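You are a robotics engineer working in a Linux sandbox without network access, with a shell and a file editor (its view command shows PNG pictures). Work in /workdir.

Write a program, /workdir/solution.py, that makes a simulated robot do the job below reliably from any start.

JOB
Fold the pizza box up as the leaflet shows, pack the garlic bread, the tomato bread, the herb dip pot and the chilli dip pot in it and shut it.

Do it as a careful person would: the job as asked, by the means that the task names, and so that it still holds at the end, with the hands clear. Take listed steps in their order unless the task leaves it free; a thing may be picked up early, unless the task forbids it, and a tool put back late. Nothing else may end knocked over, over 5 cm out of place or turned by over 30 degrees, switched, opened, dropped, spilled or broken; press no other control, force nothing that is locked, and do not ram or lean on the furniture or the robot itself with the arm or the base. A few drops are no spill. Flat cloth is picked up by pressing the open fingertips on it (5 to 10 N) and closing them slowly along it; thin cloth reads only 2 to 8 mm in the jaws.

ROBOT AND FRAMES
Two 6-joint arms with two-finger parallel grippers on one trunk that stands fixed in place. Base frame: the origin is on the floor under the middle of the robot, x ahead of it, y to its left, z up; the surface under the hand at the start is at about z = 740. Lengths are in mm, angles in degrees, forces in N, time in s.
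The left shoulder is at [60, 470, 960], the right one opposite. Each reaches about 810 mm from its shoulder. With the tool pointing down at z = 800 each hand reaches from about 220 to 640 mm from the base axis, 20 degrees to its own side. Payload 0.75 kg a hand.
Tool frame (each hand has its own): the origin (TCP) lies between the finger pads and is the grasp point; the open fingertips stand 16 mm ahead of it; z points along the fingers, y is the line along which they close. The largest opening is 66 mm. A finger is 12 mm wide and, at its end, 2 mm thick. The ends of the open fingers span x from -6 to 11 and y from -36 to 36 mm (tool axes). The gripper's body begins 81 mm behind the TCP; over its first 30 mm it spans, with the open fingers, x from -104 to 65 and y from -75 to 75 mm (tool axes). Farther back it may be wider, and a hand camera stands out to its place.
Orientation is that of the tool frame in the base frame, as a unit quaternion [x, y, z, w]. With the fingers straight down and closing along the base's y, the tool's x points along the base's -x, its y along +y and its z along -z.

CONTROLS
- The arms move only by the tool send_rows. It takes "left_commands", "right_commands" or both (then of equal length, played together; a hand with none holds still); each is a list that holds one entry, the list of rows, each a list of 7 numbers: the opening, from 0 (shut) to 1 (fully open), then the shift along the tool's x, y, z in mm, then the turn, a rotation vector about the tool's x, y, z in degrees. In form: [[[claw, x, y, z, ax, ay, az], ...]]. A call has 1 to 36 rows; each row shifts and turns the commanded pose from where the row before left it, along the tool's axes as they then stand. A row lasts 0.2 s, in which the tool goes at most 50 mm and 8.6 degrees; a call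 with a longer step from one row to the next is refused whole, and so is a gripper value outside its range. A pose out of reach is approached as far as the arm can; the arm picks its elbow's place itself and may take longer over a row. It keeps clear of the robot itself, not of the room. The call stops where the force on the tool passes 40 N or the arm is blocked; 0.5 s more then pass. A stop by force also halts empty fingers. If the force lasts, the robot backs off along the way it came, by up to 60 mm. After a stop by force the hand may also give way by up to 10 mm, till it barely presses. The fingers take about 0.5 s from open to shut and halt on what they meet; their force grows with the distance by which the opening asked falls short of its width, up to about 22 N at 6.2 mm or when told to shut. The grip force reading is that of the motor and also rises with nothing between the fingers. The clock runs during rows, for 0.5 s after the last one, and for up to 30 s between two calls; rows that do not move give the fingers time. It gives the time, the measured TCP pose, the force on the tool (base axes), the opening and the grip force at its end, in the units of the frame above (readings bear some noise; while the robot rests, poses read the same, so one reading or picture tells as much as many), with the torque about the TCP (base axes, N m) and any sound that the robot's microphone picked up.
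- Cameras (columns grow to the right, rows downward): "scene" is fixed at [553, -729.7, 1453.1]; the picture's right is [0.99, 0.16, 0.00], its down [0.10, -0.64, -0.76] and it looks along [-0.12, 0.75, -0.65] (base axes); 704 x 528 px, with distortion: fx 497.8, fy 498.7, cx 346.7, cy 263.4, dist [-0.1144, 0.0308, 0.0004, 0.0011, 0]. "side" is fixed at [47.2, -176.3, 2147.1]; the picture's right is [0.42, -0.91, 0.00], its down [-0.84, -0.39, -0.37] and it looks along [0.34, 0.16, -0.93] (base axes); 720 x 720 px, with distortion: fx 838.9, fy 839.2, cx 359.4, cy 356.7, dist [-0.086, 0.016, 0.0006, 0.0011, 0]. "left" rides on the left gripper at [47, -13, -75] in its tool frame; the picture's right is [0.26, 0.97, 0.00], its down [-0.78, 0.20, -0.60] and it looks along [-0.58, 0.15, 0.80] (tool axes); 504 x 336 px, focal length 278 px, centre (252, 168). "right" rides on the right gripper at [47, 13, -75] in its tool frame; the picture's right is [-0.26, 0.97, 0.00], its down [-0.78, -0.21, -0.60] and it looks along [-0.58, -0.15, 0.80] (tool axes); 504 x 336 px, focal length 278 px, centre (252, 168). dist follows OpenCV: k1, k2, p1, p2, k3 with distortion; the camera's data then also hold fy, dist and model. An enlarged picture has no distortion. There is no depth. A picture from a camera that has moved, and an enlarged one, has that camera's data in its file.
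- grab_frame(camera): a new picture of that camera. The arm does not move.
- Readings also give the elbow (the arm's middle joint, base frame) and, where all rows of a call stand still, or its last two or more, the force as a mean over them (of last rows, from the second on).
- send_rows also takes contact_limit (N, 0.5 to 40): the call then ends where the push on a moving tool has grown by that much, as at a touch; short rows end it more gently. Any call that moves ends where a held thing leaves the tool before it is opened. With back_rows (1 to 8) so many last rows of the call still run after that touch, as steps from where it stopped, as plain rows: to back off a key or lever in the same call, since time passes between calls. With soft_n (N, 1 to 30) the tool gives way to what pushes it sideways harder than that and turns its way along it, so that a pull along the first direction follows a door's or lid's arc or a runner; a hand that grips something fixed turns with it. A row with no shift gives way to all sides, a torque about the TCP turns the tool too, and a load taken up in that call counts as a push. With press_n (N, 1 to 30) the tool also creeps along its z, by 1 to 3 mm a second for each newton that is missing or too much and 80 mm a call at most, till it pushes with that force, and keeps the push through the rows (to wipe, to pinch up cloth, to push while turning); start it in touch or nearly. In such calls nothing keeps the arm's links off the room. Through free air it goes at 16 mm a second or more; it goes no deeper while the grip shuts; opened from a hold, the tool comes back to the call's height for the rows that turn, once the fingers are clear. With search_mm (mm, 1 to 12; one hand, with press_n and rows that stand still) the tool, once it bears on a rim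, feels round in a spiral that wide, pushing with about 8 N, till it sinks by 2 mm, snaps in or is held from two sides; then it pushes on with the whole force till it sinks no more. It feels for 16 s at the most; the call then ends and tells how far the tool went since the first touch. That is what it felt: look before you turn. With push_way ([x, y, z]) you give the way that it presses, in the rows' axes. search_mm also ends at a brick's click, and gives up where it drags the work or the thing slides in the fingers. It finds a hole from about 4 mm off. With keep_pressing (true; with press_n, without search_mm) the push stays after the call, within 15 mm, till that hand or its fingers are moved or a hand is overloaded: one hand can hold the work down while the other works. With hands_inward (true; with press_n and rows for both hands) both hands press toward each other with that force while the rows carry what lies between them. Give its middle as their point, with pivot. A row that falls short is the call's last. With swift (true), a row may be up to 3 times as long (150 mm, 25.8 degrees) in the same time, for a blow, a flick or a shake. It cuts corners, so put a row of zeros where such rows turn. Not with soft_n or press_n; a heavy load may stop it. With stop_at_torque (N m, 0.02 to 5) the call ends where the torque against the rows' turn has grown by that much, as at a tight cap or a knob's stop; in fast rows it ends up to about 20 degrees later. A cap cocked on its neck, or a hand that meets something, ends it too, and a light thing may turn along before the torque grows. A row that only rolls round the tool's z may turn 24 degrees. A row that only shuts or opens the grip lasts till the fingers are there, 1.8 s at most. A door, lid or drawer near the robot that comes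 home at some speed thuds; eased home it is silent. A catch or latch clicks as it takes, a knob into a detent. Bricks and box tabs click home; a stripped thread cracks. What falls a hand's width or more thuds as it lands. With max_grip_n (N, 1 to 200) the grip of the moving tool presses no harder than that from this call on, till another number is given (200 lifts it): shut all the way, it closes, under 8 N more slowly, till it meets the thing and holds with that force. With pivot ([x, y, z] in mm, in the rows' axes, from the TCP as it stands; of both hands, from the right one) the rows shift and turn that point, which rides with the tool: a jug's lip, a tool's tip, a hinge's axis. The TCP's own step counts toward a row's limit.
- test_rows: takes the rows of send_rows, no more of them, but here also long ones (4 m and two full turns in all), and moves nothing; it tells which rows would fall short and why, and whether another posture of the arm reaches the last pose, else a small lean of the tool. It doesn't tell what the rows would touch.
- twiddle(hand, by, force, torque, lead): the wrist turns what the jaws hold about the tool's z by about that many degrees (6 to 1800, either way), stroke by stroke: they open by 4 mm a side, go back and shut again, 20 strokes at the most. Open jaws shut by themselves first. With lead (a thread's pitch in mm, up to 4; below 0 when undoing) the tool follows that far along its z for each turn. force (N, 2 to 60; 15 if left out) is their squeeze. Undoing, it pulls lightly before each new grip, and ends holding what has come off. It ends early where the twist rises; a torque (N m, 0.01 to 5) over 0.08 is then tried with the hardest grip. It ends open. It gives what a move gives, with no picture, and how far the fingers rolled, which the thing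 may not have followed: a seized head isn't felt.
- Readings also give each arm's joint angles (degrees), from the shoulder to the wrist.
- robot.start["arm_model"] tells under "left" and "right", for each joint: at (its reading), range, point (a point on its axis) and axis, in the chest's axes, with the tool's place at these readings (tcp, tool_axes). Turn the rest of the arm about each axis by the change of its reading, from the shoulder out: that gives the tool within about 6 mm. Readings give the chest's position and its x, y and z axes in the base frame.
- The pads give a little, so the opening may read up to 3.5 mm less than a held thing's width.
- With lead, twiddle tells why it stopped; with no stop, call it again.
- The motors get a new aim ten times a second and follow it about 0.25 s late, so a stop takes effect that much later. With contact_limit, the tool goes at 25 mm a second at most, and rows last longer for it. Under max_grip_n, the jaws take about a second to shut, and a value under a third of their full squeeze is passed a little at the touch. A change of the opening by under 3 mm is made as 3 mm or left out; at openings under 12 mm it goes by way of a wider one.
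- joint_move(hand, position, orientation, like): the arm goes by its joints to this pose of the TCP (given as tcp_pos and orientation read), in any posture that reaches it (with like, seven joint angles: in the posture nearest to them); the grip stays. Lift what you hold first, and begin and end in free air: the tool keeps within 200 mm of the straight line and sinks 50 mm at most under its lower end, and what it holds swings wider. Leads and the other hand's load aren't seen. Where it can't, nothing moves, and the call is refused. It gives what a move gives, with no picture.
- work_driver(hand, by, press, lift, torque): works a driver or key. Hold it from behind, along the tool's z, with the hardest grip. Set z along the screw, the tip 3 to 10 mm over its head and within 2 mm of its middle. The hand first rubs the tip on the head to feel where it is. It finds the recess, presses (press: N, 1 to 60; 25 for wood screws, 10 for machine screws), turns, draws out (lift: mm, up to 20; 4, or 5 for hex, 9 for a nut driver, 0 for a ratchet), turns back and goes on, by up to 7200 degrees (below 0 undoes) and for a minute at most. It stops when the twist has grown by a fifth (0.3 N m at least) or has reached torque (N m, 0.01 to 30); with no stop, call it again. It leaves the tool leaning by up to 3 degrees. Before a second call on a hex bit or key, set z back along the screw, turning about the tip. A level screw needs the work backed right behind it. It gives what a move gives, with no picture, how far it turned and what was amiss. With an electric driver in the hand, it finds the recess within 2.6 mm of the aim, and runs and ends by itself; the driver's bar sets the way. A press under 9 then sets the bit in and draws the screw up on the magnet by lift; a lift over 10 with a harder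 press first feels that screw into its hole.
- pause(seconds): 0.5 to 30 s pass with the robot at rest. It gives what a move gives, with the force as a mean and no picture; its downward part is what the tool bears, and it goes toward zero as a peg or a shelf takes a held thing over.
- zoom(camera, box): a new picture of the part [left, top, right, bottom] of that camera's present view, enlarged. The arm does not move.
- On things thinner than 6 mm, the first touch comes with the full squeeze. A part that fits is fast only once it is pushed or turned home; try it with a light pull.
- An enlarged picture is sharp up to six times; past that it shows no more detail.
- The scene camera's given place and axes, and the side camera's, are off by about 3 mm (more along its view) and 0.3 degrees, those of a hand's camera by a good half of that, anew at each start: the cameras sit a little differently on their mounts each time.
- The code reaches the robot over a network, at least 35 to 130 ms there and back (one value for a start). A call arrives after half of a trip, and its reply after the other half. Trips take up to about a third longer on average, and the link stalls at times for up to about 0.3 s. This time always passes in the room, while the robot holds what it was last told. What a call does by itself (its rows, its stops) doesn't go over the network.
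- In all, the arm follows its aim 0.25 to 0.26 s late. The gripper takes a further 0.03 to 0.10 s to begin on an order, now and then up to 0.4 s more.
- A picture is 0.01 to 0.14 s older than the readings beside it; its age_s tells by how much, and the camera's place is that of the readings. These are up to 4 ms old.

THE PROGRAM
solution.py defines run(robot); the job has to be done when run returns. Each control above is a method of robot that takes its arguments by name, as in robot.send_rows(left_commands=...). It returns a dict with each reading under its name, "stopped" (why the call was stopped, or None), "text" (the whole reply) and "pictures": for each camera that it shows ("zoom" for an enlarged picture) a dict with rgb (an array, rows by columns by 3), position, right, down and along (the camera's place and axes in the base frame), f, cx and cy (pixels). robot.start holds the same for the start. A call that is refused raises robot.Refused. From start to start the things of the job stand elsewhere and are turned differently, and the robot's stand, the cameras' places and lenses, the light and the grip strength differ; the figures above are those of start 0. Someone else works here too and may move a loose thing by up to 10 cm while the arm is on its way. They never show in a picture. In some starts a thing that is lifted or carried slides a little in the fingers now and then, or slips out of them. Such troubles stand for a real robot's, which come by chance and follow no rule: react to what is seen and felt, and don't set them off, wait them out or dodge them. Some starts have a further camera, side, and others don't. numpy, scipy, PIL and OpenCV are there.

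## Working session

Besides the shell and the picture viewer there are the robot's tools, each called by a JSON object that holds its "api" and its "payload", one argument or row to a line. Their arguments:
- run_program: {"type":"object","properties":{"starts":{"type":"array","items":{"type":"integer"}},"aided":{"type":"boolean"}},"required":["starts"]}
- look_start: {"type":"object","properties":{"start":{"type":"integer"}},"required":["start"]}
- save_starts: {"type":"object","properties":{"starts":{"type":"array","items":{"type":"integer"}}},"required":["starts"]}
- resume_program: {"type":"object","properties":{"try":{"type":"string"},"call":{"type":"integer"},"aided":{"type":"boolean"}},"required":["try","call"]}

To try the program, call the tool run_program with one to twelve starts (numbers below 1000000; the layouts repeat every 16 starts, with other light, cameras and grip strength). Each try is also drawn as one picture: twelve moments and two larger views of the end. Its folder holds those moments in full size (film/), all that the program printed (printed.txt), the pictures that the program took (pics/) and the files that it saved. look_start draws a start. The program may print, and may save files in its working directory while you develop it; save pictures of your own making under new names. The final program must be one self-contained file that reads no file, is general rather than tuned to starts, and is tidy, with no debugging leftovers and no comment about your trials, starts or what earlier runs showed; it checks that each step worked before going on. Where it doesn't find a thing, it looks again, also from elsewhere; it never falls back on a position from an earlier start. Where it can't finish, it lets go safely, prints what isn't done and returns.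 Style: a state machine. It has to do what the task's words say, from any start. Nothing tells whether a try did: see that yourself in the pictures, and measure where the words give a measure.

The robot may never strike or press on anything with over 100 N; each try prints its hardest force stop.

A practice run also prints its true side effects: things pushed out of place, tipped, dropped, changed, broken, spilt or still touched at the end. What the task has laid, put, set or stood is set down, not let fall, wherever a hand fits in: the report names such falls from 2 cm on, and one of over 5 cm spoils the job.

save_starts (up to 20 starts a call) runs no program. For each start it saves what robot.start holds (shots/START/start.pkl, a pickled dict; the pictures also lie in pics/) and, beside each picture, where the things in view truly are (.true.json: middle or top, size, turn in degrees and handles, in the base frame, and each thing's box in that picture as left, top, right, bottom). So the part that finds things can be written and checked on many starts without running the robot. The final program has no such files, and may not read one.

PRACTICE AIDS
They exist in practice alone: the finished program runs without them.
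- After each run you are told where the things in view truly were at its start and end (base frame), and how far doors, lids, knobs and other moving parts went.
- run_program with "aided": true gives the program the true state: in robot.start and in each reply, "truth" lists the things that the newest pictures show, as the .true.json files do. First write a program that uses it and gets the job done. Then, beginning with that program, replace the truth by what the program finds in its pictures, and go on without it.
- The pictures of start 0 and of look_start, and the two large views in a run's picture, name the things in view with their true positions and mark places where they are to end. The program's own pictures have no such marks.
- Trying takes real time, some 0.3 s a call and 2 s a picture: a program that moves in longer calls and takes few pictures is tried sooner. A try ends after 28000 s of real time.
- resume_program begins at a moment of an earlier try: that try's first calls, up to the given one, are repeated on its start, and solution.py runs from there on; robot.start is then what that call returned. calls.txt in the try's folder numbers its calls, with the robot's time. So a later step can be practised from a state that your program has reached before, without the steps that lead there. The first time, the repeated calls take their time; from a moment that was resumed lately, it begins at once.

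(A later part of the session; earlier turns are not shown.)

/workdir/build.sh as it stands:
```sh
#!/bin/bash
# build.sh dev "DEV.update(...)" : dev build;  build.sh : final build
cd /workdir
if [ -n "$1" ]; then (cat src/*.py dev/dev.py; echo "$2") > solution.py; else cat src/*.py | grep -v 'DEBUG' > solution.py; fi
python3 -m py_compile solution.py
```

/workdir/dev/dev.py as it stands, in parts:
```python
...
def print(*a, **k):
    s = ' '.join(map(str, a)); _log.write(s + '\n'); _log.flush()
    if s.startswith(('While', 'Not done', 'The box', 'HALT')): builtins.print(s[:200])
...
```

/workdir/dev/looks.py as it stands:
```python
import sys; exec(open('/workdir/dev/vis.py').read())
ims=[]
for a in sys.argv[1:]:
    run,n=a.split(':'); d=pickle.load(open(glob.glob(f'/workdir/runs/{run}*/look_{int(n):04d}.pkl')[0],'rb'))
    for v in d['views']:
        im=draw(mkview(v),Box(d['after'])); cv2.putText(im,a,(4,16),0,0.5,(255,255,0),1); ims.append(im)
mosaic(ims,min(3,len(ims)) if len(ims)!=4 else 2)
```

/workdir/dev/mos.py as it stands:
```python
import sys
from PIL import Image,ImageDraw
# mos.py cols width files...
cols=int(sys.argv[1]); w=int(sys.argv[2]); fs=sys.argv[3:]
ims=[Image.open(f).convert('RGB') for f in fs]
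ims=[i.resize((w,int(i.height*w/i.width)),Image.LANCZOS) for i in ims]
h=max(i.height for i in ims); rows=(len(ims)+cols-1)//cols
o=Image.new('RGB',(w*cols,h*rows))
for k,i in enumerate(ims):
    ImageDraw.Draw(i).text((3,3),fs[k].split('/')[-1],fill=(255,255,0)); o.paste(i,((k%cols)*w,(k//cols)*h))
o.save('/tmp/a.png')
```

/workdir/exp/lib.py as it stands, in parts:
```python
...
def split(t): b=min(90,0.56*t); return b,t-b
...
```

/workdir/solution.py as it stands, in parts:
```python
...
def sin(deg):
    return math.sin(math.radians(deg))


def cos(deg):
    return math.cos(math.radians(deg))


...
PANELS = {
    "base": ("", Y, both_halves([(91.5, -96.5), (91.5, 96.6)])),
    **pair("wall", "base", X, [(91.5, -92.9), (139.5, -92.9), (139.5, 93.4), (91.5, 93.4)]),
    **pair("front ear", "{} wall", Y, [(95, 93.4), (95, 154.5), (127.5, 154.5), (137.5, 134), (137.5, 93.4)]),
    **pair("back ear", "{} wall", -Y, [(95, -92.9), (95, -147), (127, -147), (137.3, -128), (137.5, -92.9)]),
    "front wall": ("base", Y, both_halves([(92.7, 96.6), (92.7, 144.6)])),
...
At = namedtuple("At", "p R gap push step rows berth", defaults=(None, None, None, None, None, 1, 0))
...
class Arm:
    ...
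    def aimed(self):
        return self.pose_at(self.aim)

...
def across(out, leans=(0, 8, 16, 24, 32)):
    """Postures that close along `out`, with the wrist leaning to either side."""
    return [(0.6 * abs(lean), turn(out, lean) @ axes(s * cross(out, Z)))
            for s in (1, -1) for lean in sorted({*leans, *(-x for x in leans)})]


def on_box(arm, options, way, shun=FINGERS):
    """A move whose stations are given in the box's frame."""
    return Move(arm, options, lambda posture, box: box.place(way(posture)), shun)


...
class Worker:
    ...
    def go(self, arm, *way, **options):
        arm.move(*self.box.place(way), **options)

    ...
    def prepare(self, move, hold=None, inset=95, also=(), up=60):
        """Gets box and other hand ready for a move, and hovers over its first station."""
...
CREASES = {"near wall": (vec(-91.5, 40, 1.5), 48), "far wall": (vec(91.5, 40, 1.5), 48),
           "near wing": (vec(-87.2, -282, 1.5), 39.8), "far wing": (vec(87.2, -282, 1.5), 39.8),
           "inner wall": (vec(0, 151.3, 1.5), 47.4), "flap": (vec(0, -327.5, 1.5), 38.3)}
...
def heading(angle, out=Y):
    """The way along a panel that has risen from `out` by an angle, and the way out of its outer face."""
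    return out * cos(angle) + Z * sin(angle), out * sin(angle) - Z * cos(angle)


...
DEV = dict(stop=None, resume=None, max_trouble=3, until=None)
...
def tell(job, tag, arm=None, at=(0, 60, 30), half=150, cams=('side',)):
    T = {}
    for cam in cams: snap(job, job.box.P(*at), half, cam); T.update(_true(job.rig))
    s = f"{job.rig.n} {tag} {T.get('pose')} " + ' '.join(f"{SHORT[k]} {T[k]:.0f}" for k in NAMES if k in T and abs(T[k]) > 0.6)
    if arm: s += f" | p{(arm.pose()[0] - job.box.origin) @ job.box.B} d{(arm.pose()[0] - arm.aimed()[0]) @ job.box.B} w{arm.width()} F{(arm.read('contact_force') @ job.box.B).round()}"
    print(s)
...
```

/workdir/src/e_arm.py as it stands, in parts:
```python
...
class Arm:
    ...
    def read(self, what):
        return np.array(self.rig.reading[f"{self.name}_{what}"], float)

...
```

```bash
cd /workdir; cut -c1-170 runs/131_start211/log.txt | head -120
```

```text
== survey @0 t=0 real=0
survey [483.9 181.    3.9] 0.9858490566037735 209 None
left calib [0.8 1.5 1.1 1.9 1.2 1.9 0.6 2.3] [ 0.7 -0.1 -0.  -2.7 -0.9 -4.1 -3.7  2.1 -0.9 -0.1 -1.  -0.1 -0.   0.2 -0.1  0.2 -0.5  0.  -0.   0.  -0. ] [ 0.3  1.7 -0.5]
right calib [0.8 1.  0.6 1.4 0.9 1.2 0.7] [-1.3 -0.  -0.1  3.7  0.3 -1.3  0.4 -0.1 -1.2 -0.6 -0.1 -1.2 -0.3  0.4 -0.2 -0.1  0.4  0.7  0.   0.2 -0. ] [ 0.1 -3.1  0. ]
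  look 46 l 0.97/209 [484.6 181.    3.9] err  
== find_things @46 t=89 real=55
edge 265.0 garl 350,481,158 s0.79; toma 636,474,-2 s0.78; herb 394,-296,0 s0.93; chil 641,-184,0 s0.79;
== raise_walls @60 t=117 real=153
slide [484.6 181.    3.9] to [420. 140.   0.]
  look 62 l 1.00/54 [484.1 181.4   3.9] err  
  look 68 l 0.97/208 [430.7 146.8   5.6] err  
   posture right 12 6
  look 73 l 0.96/46 [430.9 148.1   5.8] err  
   w 60.5 52.6 52.6
  look 89 l 0.97/163 [431.6 147.9   5.5] err  nW 5
== raise_walls @89 t=196 real=211
  look 91 l 0.96/46 [431.  148.    5.8] err  
   w 57.7 48.8 48.8
  look 108 l 0.95/158 [431.6 148.2   5.5] err  nW 28
== raise_walls @108 t=233 real=243
  look 112 l 0.96/45 [431.2 148.3   5.9] err  
   w 2.0
  look 123 l 0.98/206 [442.1 146.4   3.3] err  nW 57
== raise_walls @123 t=267 real=264
   posture right 11 6
  look 128 l 0.96/46 [443.1 148.    3.9] err  
   miss [-18.5  -3.9  -1.5] F [-14.    2.7  18.8]
  look 136 l 0.96/194 [451.5 144.1  -0. ] err  nW 77 nFE 1 nBE -21
== raise_walls @136 t=308 real=295
  look 138 l 0.94/49 [451.  144.5   0.6] err  
   miss [-0.5 -2.1  8.1] F [-10.4   4.6  23.1]
  look 146 l 0.96/192 [457.8 138.4  -4.1] err  nW 79 nFE 1 nBE -23
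== raise_walls @146 t=340 real=320
slide [457.8 138.4  -4.1] to [387. 140.   0.]
  look 150 l 0.98/58 [456.  139.5  -3.9] err  
  look 154 r 0.93/42 [457.5 139.6  -4. ] err  
  look 162 l 0.96/226 [396.3 138.7  -2.3] err  
  look 167 l 1.00/84 [395.9 138.2  -2.1] err  
  STOP 179 send_rows left hand out of reach, approached as far as the arm can: row 7 (row 7: the arm can't take that pose from this posture; short by 6.0 mm and 6.0 degre
   w 59.3 52.6
  look 185 l 0.96/183 [395.6 139.1  -2. ] err  fW 6
== raise_walls @185 t=417 real=377
  look 191 l 0.98/82 [394.2 140.5  -2. ] err  
  STOP 200 send_rows left hand out of reach, approached as far as the arm can: row 7 (row 7: the arm can't take that pose from this posture; short by 5.0 mm and 5.0 degre
   w 56.9 48.8
  look 206 l 0.96/180 [394.  139.2  -1.4] err  fW 19
== raise_walls @206 t=455 real=405
  look 210 l 0.93/55 [392.5 139.3  -1.5] err  
   w 2.0
  look 219 l 0.96/209 [373.5 138.9   0.8] err  fW 58
== raise_walls @219 t=492 real=429
  look 224 l 0.96/55 [373.1 139.9   0.5] err  
   miss [7.6 2.6 1.6] F [11.9 -3.9 10.8]
  look 232 l 0.91/180 [372.6 139.7   1. ] err  fW 87 fFE -11 fBE -12
== raise_walls @232 t=532 real=456
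== fold_ears @232 t=532 real=456
slide [372.6 139.7   1. ] to [387. 140.   0.]
  look 236 l 0.96/67 [372.3 139.8   1.2] err  
  look 242 l 0.96/241 [388.5 138.5  -0. ] err  
  look 247 l 0.93/27 [388.5 138.6   0.3] err  
   pinch the near front ear 2.0
  look 257 l 0.95/180 [384.3 138.2   0.7] err  nW 77 nFE 90
== fold_ears @257 t=594 real=500
  look 259 l 0.91/71 [384.  138.6   0.6] err  
   pinch the far front ear 2.0
  look 271 l 0.96/198 [384.4 138.9   0.7] err  fW 79 fFE 87
== fold_ears @271 t=627 real=524
   posture left 7 0
  look 277 l 1.00/71 [384.7 139.4   0.6] err  
   pinch the near back ear 2.0
  look 289 l 0.97/167 [384.3 139.1   0.8] err  nW 80 nBE 92
== fold_ears @289 t=671 real=556
slide [384.3 139.1   0.8] to [375. 200.   0.]
  look 293 l 0.92/71 [383.1 139.9   0.7] err  
  look 299 l 0.99/198 [377.3 195.    0.9] err  
   posture left 11 5
  look 304 l 0.89/62 [377.  195.4   0.7] err  
   pinch the far back ear 2.0
  look 315 l 0.97/144 [377.4 195.3   0.8] err  fW 73 fBE 91
== fold_ears @315 t=738 real=603
== raise_walls @315 t=738 real=603
   posture left 9 0
  look 319 l 1.00/33 [376.5 195.2   1.1] err  
   w 3.5
  look 329 l 0.99/185 [380.1 195.7   1.2] err  nW 80
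== raise_walls @329 t=772 real=623
   posture left 12 0
  look 331 l 0.97/36 [378.2 195.4   1.3] err  
   w 3.5
  look 341 l 0.99/188 [382.5 193.9   1.5] err  nW 80
== raise_walls @341 t=800 real=640
  look 343 l 0.97/37 [381.  193.7   1.5] err  
   w 3.5
  look 354 l 0.98/186 [385.6 193.4   1.8] err  nW 80
== raise_walls @354 t=829 real=659
  look 356 l 0.97/36 [383.5 193.7   2. ] err  
   w 3.5
  look 366 l 0.99/189 [388.8 193.2   2.1] err  nW 79
== raise_walls @366 t=858 real=677
  look 368 l 1.00/52 [387.4 192.3   2.2] err  
   w 3.9
  look 380 l 0.98/186 [383.4 193.2   2.3] err  fW 88
== raise_walls @380 t=880 real=693
== raise_front @380 t=880 real=693
slide [383.4 193.2   2.3] to [375. 140.   0.]
  look 382 l 0.98/44 [382.3 193.6   2.4] err  
  look 388 l 0.99/184 [380.8 141.5   0.3] err  
  look 393 l 0.97/32 [380.6 142.7   0.3] err  
   w 58.5 49.5 49.5
  look 408 l 0.98/119 [381.1 142.2   0.3] err  WT 9 IW 7
== raise_front @408 t=933 real=734
slide [381.1 142.2   0.3] to [387. 110.   0.]
  look 412 l 1.00/44 [380.  142.8   0.4] err  
  look 418 l 0.98/178 [394.5 108.6  -0.5] err  
  look 423 l 1.00/35 [395.6 109.3  -0.5] err  
   pinch the inner wall 2.0
  look 434 l 0.97/109 [393.4 108.2   0.1] err  FW 50 WT 14 IW 9
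== raise_front @434 t=994 real=778
== lock_front @434 t=994 real=778
== raise_walls @434 t=994 real=778
```

```bash
cd /workdir; sed -n 1,290p src/g_fold.py
```

```text
# ------------------------------------------------------------------- folding

# Where on its crease each panel is worked, and how far it reaches from there.
CREASES = {"near wall": (vec(-91.5, 40, 1.5), 48), "far wall": (vec(91.5, 40, 1.5), 48),
           "near wing": (vec(-87.2, -282, 1.5), 39.8), "far wing": (vec(87.2, -282, 1.5), 39.8),
           "inner wall": (vec(0, 151.3, 1.5), 47.4), "flap": (vec(0, -327.5, 1.5), 38.3)}
# The least angle for each. The wings have to clear the side walls, while the flap has to stay springy.
LID_EDGES = {"far wing": 89, "near wing": 89, "flap": 62}
# Only friction lifts a flat panel's edge. If it slips off, the outer finger dips lower, or the hand rolls more slowly.
BRISK, SLOW = np.linspace(3.5, 44.5, 8), np.r_[0:14:1.5, 16, 20:45:4.9]
PRYING_WAYS = ((0, BRISK), (0.7, BRISK), (0, SLOW), (0.7, SLOW))


def heading(angle, out=Y):
    """The way along a panel that has risen from `out` by an angle, and the way out of its outer face."""
    return out * cos(angle) + Z * sin(angle), out * sin(angle) - Z * cos(angle)


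def on_inner_wall(wall, slope, r, off):
    """A point r along the inner wall and `off` outside it, given the slopes of front wall and inner wall."""
    along, outside = heading(slope)
    return vec(0, 96.3, 1.5) + 47.7 * heading(wall)[0] + 7 * heading((wall + slope) / 2)[0] + r * along + off * outside


def on_lid(wall, lid, s, off=0):
    """A point s along the lid and `off` outside it, given the angles of back wall and lid."""
    along, outside = heading(wall + lid, -Y)
    return vec(0, -96.5, 1.5) + 48 * heading(wall, -Y)[0] + s * along + off * outside


class Folder(Worker):
    """The ways of folding card."""

    def pry(self, arm, name, hold=None):
        """Lifts a flat panel a little: one finger presses behind its crease, the other levers its edge up."""
        (crease, length), out = CREASES[name], PANELS[name][1]

        def lever(R, roll, width):
            T = turn(cross(out, Z), roll)
            return At(crease + (length - 61.5) * out + 1.5 * Z + corner_lift(R) + T @ out * width / 2, T @ R)

        def way(R):
            last = lever(R, 12, OPEN)
            pressing = [lever(R, *stage)._replace(push=-21 * Z) for stage in ((-2.6, OPEN), (22, 58), (44, 40))]
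            return pressing + [last._replace(p=last.p + 60 * Z)]

        R = self.prepare(on_box(arm, across(out), way), hold)
        dip, rolls = PRYING_WAYS[self.tries[name] % len(PRYING_WAYS) if self.box[name] < 4 else 0]
        self.tries[name] += 1
        start, level = lever(R, -4, OPEN), -4
        self.go(arm, At(start.p + 7 * Z, start.R))
        arm.settle()
        self.unsure[name] = (20, 10)
        with suppress(Stopped):
            self.go(arm, At(start.p + 1.5 * Z, step=4), At(push=-21 * Z))
            while level < 0 and arm.read("wrist_torque") @ self.box.B @ cross(out, Z) > -0.3:
                level += 0.6
                self.go(arm, lever(R, level, OPEN))
            self.go(arm, lever(R, level - dip, OPEN)._replace(push=-21 * Z - 4.5 * out))
            arm.grip(0, max_grip_n=17)
            DEBUG_W(arm)
            behind = np.clip(arm.width() - length, 0, 26)
            widths = [behind * cos(roll) + math.sqrt(length**2 - (behind * sin(roll))**2) for roll in rolls]
            arm.gap = min(widths[-1] - 3, widths[0] - 8)
            self.go(arm, *(lever(R, roll, width)._replace(push=-21 * Z - 4.5 * out * (roll < 20))
                           for roll, width in zip(rolls, widths)), At(push=-14 * Z, rows=5))
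            DEBUG_W(arm)
        DEBUG_W(arm, True)
        # The pressing fingertip digs into the card, and comes out of it as the hand rolls back.
        rolled = np.linalg.norm(rotvec(arm.aimed()[1] @ (self.box.B @ R).T))
        self.go(arm, At(gap=min(arm.width() + 8, OPEN), push=-4 * Z, rows=4),
                *(lever(R, roll, OPEN)._replace(gap=OPEN, push=NO_PUSH, rows=3) for roll in (30, 12) if roll < rolled), max_grip_n=200)
        arm.leave(OPEN)

    def bend(self, arm, name, past, seconds, rest, hold=None, deepest=26):
        """Pinches a raised panel, stands it up and rolls it `past` the upright for some seconds."""
        (crease, length), out = CREASES[name], PANELS[name][1]

        def pinched(R, angle, roll=0):
            along, outside = heading(angle, out)
            depth = min(deepest, length * sin(max(self.box[name], 14)) - 4.5)
            width = (depth * cos(angle) + CARD) / sin(angle)
            T = turn(cross(out, Z), roll)
            p = length * along + 1.5 * outside - out * width / 2 - depth * Z
            return At(crease + T @ p, T @ R, min(width + 22, OPEN))

        def way(R):
            return [pinched(R, max(self.box[name], 14))] + [pinched(R, 90, roll) for roll in (0, past / 2, past)]

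        R = self.prepare(on_box(arm, across(out), way), hold)
        self.go(arm, way(R)[0])
        arm.settle(1.5)
        self.unsure[name] = (rest, 14)
        arm.grip(0, max_grip_n=200)
        rising = [pinched(R, angle) for angle in np.linspace(max(self.box[name], 14), 90, 8)[1:]]
        rolling = [pinched(R, 90, roll) for roll in np.linspace(0, past, 2 + past // 7)]
        self.go(arm, *(s._replace(gap=0, push=-3 * Z) for s in rising + rolling))
        DEBUG_W(arm, True)
        if seconds:
            self.rig.wait(seconds)
        self.go(arm, *(s._replace(gap=0) for s in rolling[-2::-1]))
        arm.leave(40)

    def press_over(self, arm, name, end, hold):
        """Presses a panel that stands about half way over on to its parent, so that it rests a little past upright."""
        (crease, length), out = CREASES[name], PANELS[name][1]

        def pressing(R, angle, share=1.0):
            along, outside = heading(angle, out)
            return At(crease + (length - 9) * along + 2.5 * outside - 25.5 * out, R, 50, -share * max(angle - 80, 0) * 0.16 * outside)

        def behind(R):
            edge = length * cos(min(self.box[name], 80)) + 8
            return At(crease + (edge - 25.5) * out + max((length - 7) * sin(self.box[name]) - 7, 8) * Z, R, 50)

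        R = self.prepare(on_box(arm, across(out), lambda R: [behind(R), pressing(R, 90), pressing(R, end)]), hold)
        self.unsure[name] = (0.66 * end - 10, 12)
        self.go(arm, behind(R))
        self.go(arm, *(pressing(R, angle) for angle in np.linspace(80, end, 10)), step=6)
        DEBUG_MISS(self, arm)
        self.rig.wait(8)
        self.go(arm, *(pressing(R, angle, 0.5) for angle in np.linspace(end, 70, 8)[1:]))
        arm.leave()

    def ear_move(self, arm, name):
        """Pinching an ear from above and turning the hand about its crease."""
        out, ahead = SIDES[name.split()[0]] * X, PANELS[name][1]

        def turned(posture, angle, gap=None):
            flip, lean, tilt = posture
            T = turn(cross(out, ahead), angle)
            R = turn(Y, -tilt) @ turn(X, lean) @ T @ axes(flip * ahead)
            slack, inward = 6 + 30 * abs(R[2, 1]), T @ -out
            p = (91.5 + 28.5 * cos(self.box[PANELS[name][0]])) * out + 93.2 * ahead + 30 * Z + 44 * T @ ahead + inward * (slack - 3) / 4 + 16 * R[:, 2]
            return At(p, R, gap or slack, inward * angle / 100)

        options = [(0.6 * abs(lean) + tilt, (flip, lean * -arm.side, tilt))
                   for flip in (1, -1) for lean in (0, 8, 16, 24, 30, -10) for tilt in (0, 8)]
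        return on_box(arm, options, lambda posture: [turned(posture, min(self.box[name], 0), 30)] + [
            turned(posture, angle) for angle in (30, 60, 90, 120, 152)]), turned

    def turn_ear(self, arm, name, hold):
        move, turned = self.ear_move(arm, name)
        posture = self.prepare(move, hold, inset=72)
        start, wall = min(self.box[name], 90), PANELS[name][0]
        self.go(arm, turned(posture, start, 30)._replace(push=NO_PUSH))
        arm.settle(1.5)
        self.unsure.update({name: (start, 25), wall: (self.box[wall] - 3, 6)})
        self.pinch(arm, f"the {name}")
        self.unsure[name] = (88, 20)
        arm.grip(turned(posture, start).gap, 4)
        self.go(arm, *(turned(posture, angle) for angle in np.linspace(start, 152, 16)[1:]))
        self.rig.wait(7)
        with suppress(Stopped):
            self.go(arm, *(turned(posture, angle) for angle in np.linspace(152, 90, 5)[1:]))
        arm.leave(24)

    def lift_front(self):
        """Gets a finger under the inner wall's edge, pinches it and draws the front wall up by it."""
        arm = self.left

        def scooping(R, wall, slope, beyond, tilt=25, gap=OPEN):
            edge = on_inner_wall(wall, slope, 47.7, 1.5)
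            tip = vec(0, edge[1] + beyond, max(edge[2] - 15, 1)) + corner_lift(R)
            return At(tip - heading(-tilt)[0] * gap / 2, turn(X, -tilt) @ R, gap)

        def pinched(R, wall, slope, width):
            return At(on_inner_wall(wall, slope, 47.7, 1.5) - Y * width / 2 - 14 * Z, R, 0)

        def way(R):
            wall, slope = self.box["front wall"], min(self.box.slope("inner wall"), 90)
            return [scooping(R, wall, slope, 8), scooping(R, wall, slope, -9),
                    scooping(R, max(wall + 4, 12), max(slope + 4, 32), -7, 15, 50)] + [
                pinched(R, *stage) for stage in ((20, 45, 14), (45, 70, 6), (70, 90, 3), (88, 105, 3)) if stage[0] > wall + 4]

        R = self.prepare(on_box(arm, across(Y), way), "floor from behind", 90, self.locking_moves())
        first, *rest = way(R)
        self.go(arm, At(first.p + 5 * Z))
        arm.settle(1.5)
        self.unsure.update({"front wall": (10, 15), "wall top": (13, 6), "inner wall": (7, 7)})
        self.go(arm, first._replace(push=-3 * Z, rows=3), rest[0], rest[1]._replace(push=NO_PUSH), *rest[2:], step=5, max_grip_n=200)
        self.pinch(arm, "the inner wall")
        self.unsure["front wall"] = (50, 15)
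        self.rig.wait(5)
        self.go(arm, pinched(R, 65, 80, 3), step=8)
        arm.leave(OPEN, 40)

    def locking_moves(self):
        """The left hand squeezing the double wall, and the right one lying across its top,
        with its camera on one side of the near wall or the other."""
        def lying(posture):
            u, spin, lean = posture
            R, top = turn(Z, spin) @ axes(Y, -lean * Y), vec(u, 102, 58)
            return [At(top + vec(0, -100, 62), R, 0), At(top + 14 * Z, R, 0), At(top, R, 0, -28 * Z)]

        return [on_box(self.left, [(0, axes(X)), (5, axes(-X))], lambda R: [At(vec(0, 150, 90), R), At(vec(0, 90, 16), R)]),
                on_box(self.right, [(abs(lean - 72) / 2, (u, spin, lean)) for lean in (72, 67, 76)
                                    for u, spin in ((-50, 0), (-80, -13))], lying, TOUCHING)]

    def roll_front(self):
        """Rolls the inner wall over the ears into the box and leaves the double wall squeezed."""
        arm, (squeezing, lying) = self.left, self.locking_moves()

        def pushing(R, wall, slope, gap=None, force=0, tilt=15, clear=0):
            if slope <= 105:
                tip = on_inner_wall(wall, slope, 47.7, 1.5) + vec(0, 9 + clear, -12)
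            else:
                slack = 4 * max(sin(slope), 0) + 3 * np.clip((230 - slope) / 40, 0, 1)
                tip = on_inner_wall(wall, slope, 38, 2.5) + (slack + clear) * Y
            gap = gap or min(OPEN, (101 - tip[1]) / cos(tilt))
            return At(tip + heading(-tilt)[0] * gap / 2, turn(X, -tilt) @ R, gap, -force * heading(slope)[1])

        def righting(R, wall, clear=0):
            tip = vec(0, 99 + 47.7 * cos(wall) + clear, np.clip(47.7 * sin(wall) - 14, 2, 28))
            return At(tip - heading(-35)[0] * OPEN / 2, turn(X, -35) @ R, OPEN, -4 * Y * (wall > 80))

        def way(R):
            wall, slope = self.box["front wall"], self.box.slope("inner wall")
            stages = [(65, 85, 50, 1), (75, 105, 50, 1), (84, 120, 60, 2), (87, 135, 66, 2), (88, 150, 66, 2),
                      (88, 165, 66, 3), (88, 180, 66, 4), (88, 195, 56, 4), (88, 210, None, 5), (88, 225, None, 5, 8),
                      (89, 240, None, 5, 0)]
            if slope - wall > 55:
                # An inner wall that has been rolled before is too limp to draw the front wall up.
                return [righting(R, min(wall, 80), 10), righting(R, (wall + 88) / 2), righting(R, 88)] + [
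                    pushing(R, *stage) for stage in stages[-3:]]
            return [pushing(R, wall, slope, 50 if slope < 105 else OPEN, clear=clear) for clear in (10, 0)] + [
                pushing(R, *stage) for stage in stages if stage[1] > slope + 3]

        R = self.prepare(on_box(arm, squeezing.options, way, TOUCHING), "floor from behind", 90, [lying], 50)
        self.unsure.update({"front wall": (65, 25), "wall top": (55, 20), "inner wall": (65, 30)})
        self.go(arm, way(R)[0])
        self.go(arm, *way(R)[1:], step=6)
        DEBUG_TELL(self, "rolled", arm)
        self.squeeze_front(R)

    def squeeze_front(self, R):
        """Squeezes the double wall. The hand rolls meanwhile, which lifts the tabs over the floor to their slots."""
        arm = self.left

        def squeezing(tilt, width, rows=4):
            return At(vec(0, 98, 49) + turn(X, tilt) @ vec(0, -width / 2, -30), turn(X, tilt) @ R, 0, 3 * Y, rows=rows)

        for _ in range(3):
            gap = arm.width() + 12
            tip = vec(0, ((arm.pose()[0] - self.box.origin) @ self.box.V) - arm.width() / 2 + 2, 16)
            self.go(arm, At(tip + heading(14)[0] * gap / 2, turn(X, 14) @ R, gap, 4 * Y, rows=4))
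            self.go(arm, squeezing(14, 26, 5), At(rows=2), squeezing(9, 19), squeezing(4, 14), squeezing(0, 11),
                    squeezing(-5, 9), At(rows=2), squeezing(0, 9)._replace(push=NO_PUSH), At(rows=2))
            DEBUG_TELL(self, "squeezed", arm)
            if 4 < arm.width() < 11:
                return
        raise Trouble("the inner wall has not gone in")

    def press_tabs_home(self):
        """The right hand presses on the double wall's top while the left one drags the inner wall down."""
        left, right, lying = self.left, self.right, self.locking_moves()[1]
        clicks, gripped = self.rig.clicks, left.aimed()[0]
        self.release()
        far, near, down = lying.way(self.posture_for(lying), self.box)
        right.move(At(right.aimed()[0] - 80 * self.box.V + 30 * Z))
        self.swing(right, far)
        for ahead in (0, 5, -3):
            right.move(At(near.p + ahead * self.box.V))
            right.settle()
            right.move(At(down.p + ahead * self.box.V, step=3), At(push=-16 * Z, rows=4))
            for force in (24, 29):
                if right.read("contact_force")[2] < 28:
                    right.move(At(push=-force * Z, rows=3), At(rows=2))
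            DEBUG_TELL(self, 'pressed', right)
            left.move(At(gripped - 7 * Z, push=-23 * Z, rows=5), At(rows=2))
            DEBUG_TELL(self, 'dragged', left)
            left.move(At(push=NO_PUSH), At(gripped, gap=14, rows=3), At(rows=2))
            DEBUG_TELL(self, 'opened', right)
            if self.rig.clicks == clicks:
                left.grip(0, 3)
            right.move(At(push=NO_PUSH), At(near.p))
            if self.rig.clicks > clicks:
                break
        right.move(far)
        left.leave(50)
        if self.rig.clicks > clicks:
            self.box = self.box.folded({"wall top": 86, "inner wall": 94})
            self.unsure = {"front wall": (88, 6)}

    def press_down(self, spot, out, gap, force, seconds, inset=80):
        """Presses on a place of the box with the tips of the left hand."""
        arm = self.left
        R = self.prepare(on_box(arm, across(out, (0, 8, 16)), lambda R: [At(spot + corner_lift(R), R, gap)]), inset=inset)
        self.go(arm, At(spot + corner_lift(R) + 12 * Z), At(spot + corner_lift(R), step=4), At(push=-force * Z, rows=3))
        DEBUG_MISS(self, arm)
```

```bash
cd /workdir; cat > dev/pressstats.py <<'E'
import glob,re,sys,numpy as np
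for f in sorted(g for p in sys.argv[1:] for g in glob.glob(f'/workdir/runs/{p}/log.txt')):
    T=open(f).read(); out=[]
    for blk in T.split('== ')[1:]:
        if blk.startswith('raise_walls') and 'miss' in blk:
            L=blk.split('\n'); i=[k for k,l in enumerate(L) if 'miss' in l][0]
            pose=lambda l: np.array(re.search(r'\[(.*?)\]',l)[1].split(),float)
            try:
                a=pose([l for l in L[:i] if 'look' in l][-1]); aft=[l for l in L[i:] if 'look' in l][0]; b=pose(aft)
            except IndexError: continue
            m=re.findall(r'\[(.*?)\]',L[i]); m=[np.array(x.split(),float) for x in m]
            w=re.search(r'([nf]W) (\d+)',aft)
            out.append(f"{w[1] if w else '?'} {w[2] if w else '?'} m{m[0][0]:.0f},{m[0][2]:.0f} F{m[1][0]:.0f},{m[1][2]:.0f} d{b[0]-a[0]:.0f},{b[2]-a[2]:.0f} x{a[0]:.0f}")
    print(f.split('/')[-2][-3:], ' | '.join(out))
E
python3 dev/pressstats.py '131_*' '129_*' '128_*' '114_*'
```

```text
176 nW 89 m-3,3 F-7,21 d0,-0 x432 | fW 87 m6,1 F10,14 d-1,0 x388
177 nW 88 m-4,3 F-11,17 d0,-0 x420 | fW 86 m9,-0 F12,11 d-1,1 x395
178 nW 89 m-3,4 F-12,18 d0,-0 x443 | fW 87 m8,1 F12,11 d-2,0 x372
179 nW 88 m-2,4 F-5,20 d1,-0 x422 | fW 87 m8,1 F8,13 d-0,0 x407
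180 nW 89 m-4,3 F-9,20 d-1,-1 x434 | fW 87 m7,1 F11,11 d-1,1 x367
181 nW 89 m-4,3 F-8,20 d-1,-0 x447 | fW 87 m9,1 F12,11 d-2,1 x422
182 nW 87 m-3,4 F-6,18 d0,-0 x449 | fW 87 m8,0 F13,11 d-2,1 x427
183 nW 90 m-2,3 F-10,18 d-0,-1 x451 | fW 86 m8,0 F12,13 d-1,1 x375
184 nW 89 m-3,2 F-11,18 d0,-0 x427 | fW 87 m8,-0 F12,12 d-2,1 x409
185 nW 90 m-2,3 F-11,20 d-1,-1 x419 | fW 86 m9,1 F10,14 d-1,0 x367
188 nW 89 m-3,3 F-8,19 d-0,-1 x461 | fW 87 m7,1 F12,9 d-2,0 x409
190 nW 89 m-2,3 F-11,19 d1,-0 x454 | fW 87 m6,2 F10,14 d-2,0 x388
186 nW 90 m-3,2 F-11,21 d-0,-0 x415 | fW 87 m7,1 F9,12 d-2,0 x392
187 nW 89 m-2,3 F-11,18 d0,-0 x465 | fW 88 m9,-1 F12,13 d-2,0 x407
189 nW 89 m-4,3 F-10,18 d-1,-0 x422 | fW 87 m7,1 F12,12 d-2,1 x387
191 nW 90 m-3,3 F-10,22 d1,-0 x405 | fW 86 m8,0 F10,13 d-2,0 x388
192 nW 88 m-2,4 F-6,19 d0,-0 x417 | fW 87 m8,1 F12,12 d-1,0 x393
193 nW 89 m-2,3 F-11,19 d-1,-0 x419 | fW 86 m6,3 F10,12 d-2,0 x342
194 nW 88 m-2,4 F-10,18 d-0,-0 x403 | fW 87 m8,1 F11,12 d-1,0 x380
195 nW 89 m-2,3 F-11,21 d-0,-0 x423 | fW 86 m8,1 F11,11 d-1,1 x402
196 nW 88 m-3,4 F-6,19 d0,-0 x436 | fW 86 m6,2 F11,10 d-1,0 x381
197 nW 44 m-2,4 F-7,20 d0,-1 x426 | nW 37 m1,2 F-4,17 d0,0 x426 | nW 29 m1,1 F-5,14 d1,0 x420 | nW 34 m0,1 F-8,12 d-0,-0 x411 | nW 37 m1,1 F-5,14 d1,0 x416 | nW 38 m1,0 F-9,15 d1,0 x411 | nW 31 m3,2 F-7,12 d0,0 x409
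198 nW 88 m-4,4 F-8,19 d-1,-1 x454 | fW 88 m8,1 F11,14 d0,0 x398
199 nW 88 m-2,4 F-10,17 d-0,-1 x448 | fW 86 m9,1 F12,12 d-1,0 x372
197 nW 89 m-3,3 F-7,20 d0,0 x435 | fW 87 m8,2 F12,11 d-2,1 x412
200 nW 89 m-6,2 F-8,18 d-2,-1 x445 | fW 86 m8,-0 F9,10 d-1,0 x410
201 nW 88 m-2,3 F-11,20 d-0,-0 x396 | fW 86 m7,2 F11,9 d-1,0 x377
202 nW 88 m-1,4 F-9,18 d-0,-0 x402 | fW 87 m8,1 F11,10 d-1,1 x379
203 nW 88 m-3,4 F-10,17 d0,-0 x471 | fW 87 m8,1 F12,13 d-1,0 x413
204 
205 nW 89 m-2,4 F-8,17 d-1,-0 x420 | fW 87 m7,0 F12,10 d-2,1 x402
206 nW 89 m-2,3 F-11,18 d-1,-0 x428 | fW 87 m8,1 F10,11 d-1,0 x397
207 nW 89 m-2,3 F-9,19 d0,-0 x407 | fW 86 m8,1 F11,11 d-2,0 x384
208 nW 88 m-2,4 F-6,19 d0,-1 x422 | fW 87 m8,0 F10,12 d-0,0 x367
209 nW 88 m-2,3 F-9,17 d-0,-1 x413 | fW 86 m8,1 F13,10 d-1,1 x393
210 nW 88 m-2,4 F-10,18 d-0,-0 x415 | fW 87 m8,1 F12,12 d-1,0 x391
211 nW 77 m-18,-2 F-14,19 d8,-4 x443 | nW 79 m-0,8 F-10,23 d7,-5 x451 | fW 87 m8,2 F12,11 d-0,0 x373
212 nW 88 m-2,5 F-6,18 d-0,-0 x398 | fW 86 m8,0 F11,9 d-1,0 x372
213 nW 90 m-5,2 F-9,21 d0,-1 x446 | fW 86 m10,-1 F12,12 d-1,1 x424
214 nW 89 m-5,3 F-8,19 d-0,-0 x444 | fW 87 m8,0 F13,12 d-1,0 x419
215 nW 89 m-3,3 F-11,18 d-0,-1 x432 | fW 86 m7,0 F9,10 d-1,0 x388
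216 nW 91 m-3,2 F-12,20 d-0,-1 x431 | fW 87 m7,1 F12,10 d-1,1 x417
217 nW 89 m-2,3 F-9,18 d-0,-1 x420 | fW 87 m8,1 F12,10 d-1,0 x378
218 nW 89 m-2,3 F-10,20 d1,-0 x414 | fW 88 m8,1 F9,12 d0,0 x396
219 nW 90 m-3,2 F-14,20 d0,-0 x466 | fW 87 m7,1 F12,10 d-1,1 x406
220 nW 88 m-3,4 F-8,21 d-0,-1 x458 | fW 87 m6,1 F12,11 d-4,1 x417
221 nW 91 m-3,2 F-12,19 d0,-0 x416 | fW 87 m7,-1 F10,10 d-2,0 x396
222 nW 89 m-2,4 F-11,19 d-0,-0 x431 | fW 87 m8,1 F11,12 d-2,1 x388
```

```bash
cd /workdir; ls runs/131_start211/film | tr '\n' ' '; sed -n 120,150p runs/131_start211/calls.txt | cut -c1-170; python3 dev/mos.py 3 600 runs/131_start211/pics/{128,136,138,146}_left.png runs/131_start211/film/*0[34]* 2>&1 | tail -2
```

```text
00_0s.png 01_39s.png 02_77s.png 03_102s.png 04_166s.png 05_233s.png 06_333s.png 07_462s.png 08_655s.png 09_772s.png 10_908s.png 11_1010s.png 120 258.6 s send_rows
121 260.4 s send_rows
122 266.9 s send_rows
123 267.0 s grab_frame
124 271.6 s send_rows
125 276.4 s send_rows
126 278.6 s send_rows
127 282.6 s send_rows
128 282.7 s grab_frame
129 284.1 s send_rows
130 285.3 s send_rows
131 288.7 s send_rows
132 297.3 s pause
133 299.3 s send_rows
134 301.1 s send_rows
135 307.6 s send_rows
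136 307.6 s grab_frame
137 315.4 s send_rows
138 315.6 s grab_frame
139 317.0 s send_rows
140 318.2 s send_rows
141 321.0 s send_rows
142 329.6 s pause
143 331.6 s send_rows
144 333.4 s send_rows
145 339.8 s send_rows
146 339.9 s grab_frame
147 343.6 s send_rows
148 348.5 s send_rows
149 351.0 s send_rows
150 351.1 s grab_frame
    fp = builtins.open(filename, "rb")
FileNotFoundError: [Errno 2] No such file or directory: 'runs/131_start211/pics/128_left.png'
```

View /tmp/a.png

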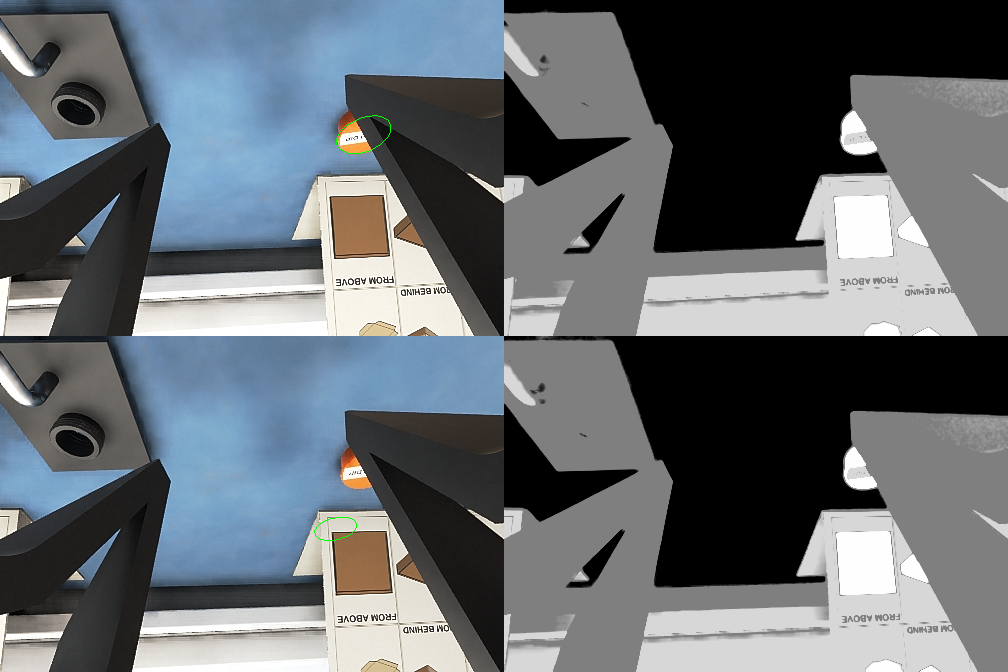

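```bash
cd /workdir; python3 dev/looks.py 131_start211:{128,136,138,146} 2>&1 | tail -4 | cut -c1-200; cp /tmp/a.png /tmp/b.png;  python3 dev/mos.py 1 1000 runs/131_start211/film/06_333s.png
```

```text
(no output)
```

View /tmp/b.png

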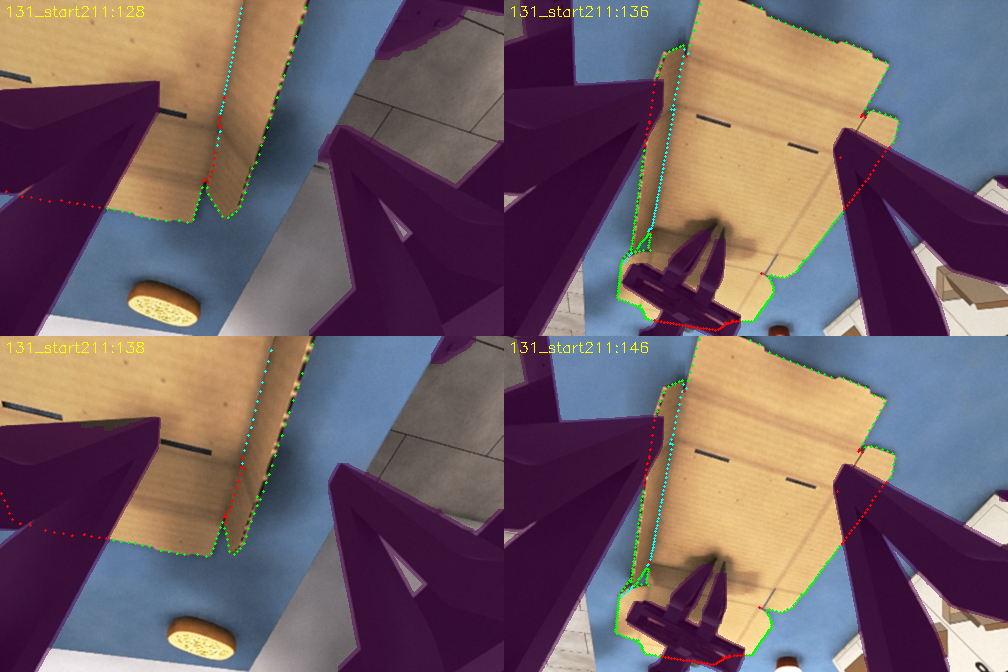

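View /tmp/a.png

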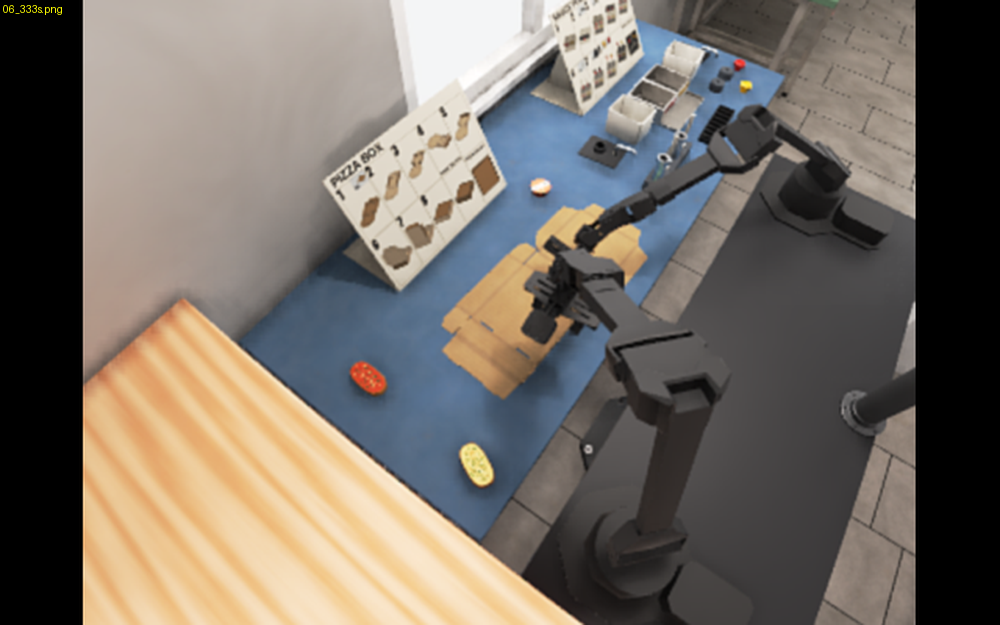

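```bash
cd /workdir; cat > /tmp/exp.py <<'E'
def exp(self):
    arm, name, end, hold = self.left, "near wall", 152, "floor from behind"
    (crease, length), out = CREASES[name], PANELS[name][1]
    def pressing(R, angle, share=1.0):
        along, outside = heading(angle, out)
        return At(crease + (length - 9) * along + 2.5 * outside - 25.5 * out, R, 50, -share * max(angle - 80, 0) * 0.16 * outside)
    def behind(R):
        edge = length * cos(min(self.box[name], 80)) + 8
        return At(crease + (edge - 25.5) * out + max((length - 7) * sin(self.box[name]) - 7, 8) * Z, R, 50)
    R = self.prepare(on_box(arm, across(out), lambda R: [behind(R), pressing(R, 90), pressing(R, end)]), hold)
    print(R, self.box.B.T @ self.right.aimed()[1])
    tell(self, 'hover', self.right, (0, 0, 30), 150, ('side', 'scene'))
    self.go(arm, behind(R))
    for part in np.array_split(np.linspace(80, end, 10), 4):
        self.go(arm, *(pressing(R, angle) for angle in part), step=6)
        tell(self, f'at {part[-1]}', arm, (0, 0, 30), 150, ('side', 'scene'))
        print('   right', (self.right.pose()[0] - self.box.origin) @ self.box.B, self.right.read('contact_force') @ self.box.B)
DEV.update(exp=exp, resume=('131_start211', 123))
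E
./build.sh dev "$(cat /tmp/exp.py)"; tail -3 solution.py
```

```text
        tell(self, f'at {part[-1]}', arm, (0, 0, 30), 150, ('side', 'scene'))
        print('   right', (self.right.pose()[0] - self.box.origin) @ self.box.B, self.right.read('contact_force') @ self.box.B)
DEV.update(exp=exp, resume=('131_start211', 123))
```

{"api": "resume_program", "payload": {
  "try": "runs/131_start211",
  "call": 123,
  "aided": true
}}

```text
start 211: the program ran to its end; ended at 292 s after 21 calls; force stops 0; side effects: pizza is still touched; pizza right side is still touched; pizza right back ear is still touched; picture: runs/132_start211/film.png
truly, at the start (base frame, mm): pizza box middle [485.0, 182.0, 741.0], turned -176.0 degrees; garlic bread middle [350.0, 481.0, 750.0], turned -114.0 degrees; pizza box inside top [486.0, 181.0, 743.0], turned -176.0 degrees; tomato bread middle [637.0, 473.0, 750.0], turned -93.0 degrees; herb dip pot middle [395.0, -296.0, 751.0], turned -83.0 degrees; chilli dip pot middle [642.0, -185.0, 751.0], turned -112.0 degrees; pizza box right front ear middle [362.0, 296.0, 741.0], turned to -0.0 degrees (shut 90.0, open 0.0); pizza box right lid wing middle [396.0, -64.0, 741.0], turned to 0.0 degrees (shut 90.0, open 0.0); pizza box inner wall middle [473.0, 357.0, 741.0], turned to 0.0 degrees (shut 90.0, open 0.0); pizza box wall top middle [475.0, 330.0, 741.0], turned to -0.0 degrees (shut 90.0, open 0.0); pizza box front wall middle [477.0, 303.0, 741.0], turned to -0.0 degrees (shut 90.0, open 0.0); pizza box right side middle [370.0, 174.0, 741.0], turned to 0.0 degrees (shut 90.0, open 0.0); pizza box right back ear middle [378.0, 54.0, 741.0], turned to 0.0 degrees (shut 90.0, open 0.0); pizza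 box lid middle [502.0, -54.0, 741.0], turned to 0.0 degrees (shut 90.0, open 0.0); pizza box lid flap middle [509.0, -164.0, 741.0], turned to 0.0 degrees (shut 90.0, open 0.0); pizza box back wall middle [494.0, 62.0, 741.0], turned to -0.0 degrees (shut 90.0, open 0.0)
truly, at the end (base frame, mm): pizza box middle [449.0, 145.0, 741.0], turned -179.0 degrees; garlic bread middle [350.0, 481.0, 750.0], turned -114.0 degrees; pizza box inside top [449.0, 144.0, 743.0], turned -179.0 degrees; tomato bread middle [637.0, 473.0, 750.0], turned -93.0 degrees; herb dip pot middle [395.0, -296.0, 751.0], turned -83.0 degrees; chilli dip pot middle [642.0, -185.0, 751.0], turned -112.0 degrees; pizza box right side middle [370.0, 144.0, 762.0], turned to 121.1 degrees (shut 90.0, open 0.0); pizza box back wall middle [451.0, 25.0, 742.0], turned to 0.4 degrees (shut 90.0, open 0.0); pizza box right front ear middle [368.0, 267.0, 762.0], turned to 0.0 degrees (shut 90.0, open 0.0); pizza box right back ear middle [355.0, 32.0, 772.0], turned to -45.4 degrees (shut 90.0, open 0.0); pizza box front wall middle [447.0, 266.0, 742.0], turned to 0.2 degrees (shut 90.0, open 0.0); pizza box wall top middle [447.0, 294.0, 742.0], turned to -0.0 degrees (shut 90.0, open 0.0); pizza box left back ear middle [566.0, 27.0, 742.0], turned to 0.3 degrees (shut 90.0, open 0.0); pizza box left side middle [565.0, 147.0, 742.0], turned to 0.2 degrees (shut 90.0, open 0.0); pizza box inner wall middle [446.0, 321.0, 742.0], turned to -0.0 degrees (shut 90.0, open 0.0); pizza box lid middle [453.0, -91.0, 742.0], turned to -0.5 degrees (shut 90.0, open 0.0)
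truly, parts that move: pizza box right front ear turns from 90 (shut) to 0 (open) degrees: -0 at the start, -0 to -0 on the way, 0 at the end; pizza box right lid wing turns from 90 (shut) to 0 (open) degrees: 0 at the start, 0 to 0.2 on the way, 0.2 at the end; pizza box inner wall turns from 90 (shut) to 0 (open) degrees: 0 at the start, 0 to 0 on the way, -0 at the end; pizza box wall top turns from 90 (shut) to 0 (open) degrees: -0 at the start, -0 to -0 on the way, -0 at the end; pizza box front wall turns from 90 (shut) to 0 (open) degrees: -0 at the start, -0 to 0.3 on the way, 0.2 at the end; pizza box right side turns from 90 (shut) to 0 (open) degrees: 0 at the start, 0 to 121.1 on the way, 121.1 at the end; pizza box right back ear turns from 90 (shut) to 0 (open) degrees: 0 at the start, -45.4 to 0.1 on the way, -45.4 at the end; pizza box lid turns from 90 (shut) to 0 (open) degrees: 0 at the start, -0.5 to 0 on the way, -0.5 at the end
HALT
```

```bash
cd /workdir; cut -c1-220 runs/132_start211/log.txt; ls runs/132_start211/pics; python3 dev/mos.py 4 480 $(ls runs/132_start211/pics/*zoom*.png | sed -n '1,2p;5,10p')
```

```text
resume 131_start211 123
   posture right 11 6
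  look 128 l 0.96/47 [443.4 148.    4. ] err [-0.6 -1.   1. ] 
[[ 0. -1.  0.]
 [-1.  0.  0.]
 [ 0.  0. -1.]] [[-0.2  0.9  0.3]
 [ 0.8 -0.   0.6]
 [ 0.6  0.3 -0.7]]
131 hover [444. 149.   3.] nW 56 | p[ -3.3 -54.3   9.2] d[-1.3  2.3  3.9] w10.5 F[-2. -1. 23.]
135 at 96.0 [444. 149.   3.] nW 89 nBE -12 | p[-68.   40.8  39.6] d[-3.6  0.8 -1. ] w50.3 F[-8.  4.  2.]
   right [ -3.2 -54.2   9.3] [-1.6 -2.6 22.3]
138 at 120.0 [444. 149.   3.] nW 110 nBE -42 | p[-53.1  40.4  37.8] d[-4.4  0.4  1.2] w51.1 F[-12.   6.   8.]
   right [ -2.9 -54.5   9.2] [-0.1 -1.4 22.3]
141 at 136.0 [447. 147.   2.] nW 117 nBE -44 | p[-46.8  38.   32.6] d[-7.1 -2.   2.2] w51.5 F[-14.   6.  16.]
   right [ -1.2 -56.4   9.4] [ 0.2 -3.1 26.7]
144 at 152.0 [449. 145.   1.] nW 121 nBE -45 | p[-46.9  36.9  22.4] d[-14.1  -3.1   0.4] w51.5 F[-12.   3.  21.]
   right [ -0.1 -57.7   9. ] [-0.3 -3.7 25.4]
HALT
154_left.json
154_left.png
160_left.json
160_left.png
162_zoom.json
162_zoom.png
163_zoom.json
163_zoom.png
166_zoom.json
166_zoom.png
167_zoom.json
167_zoom.png
169_zoom.json
169_zoom.png
170_zoom.json
170_zoom.png
172_zoom.json
172_zoom.png
173_zoom.json
173_zoom.png
176_zoom.json
176_zoom.png
177_zoom.json
177_zoom.png
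```

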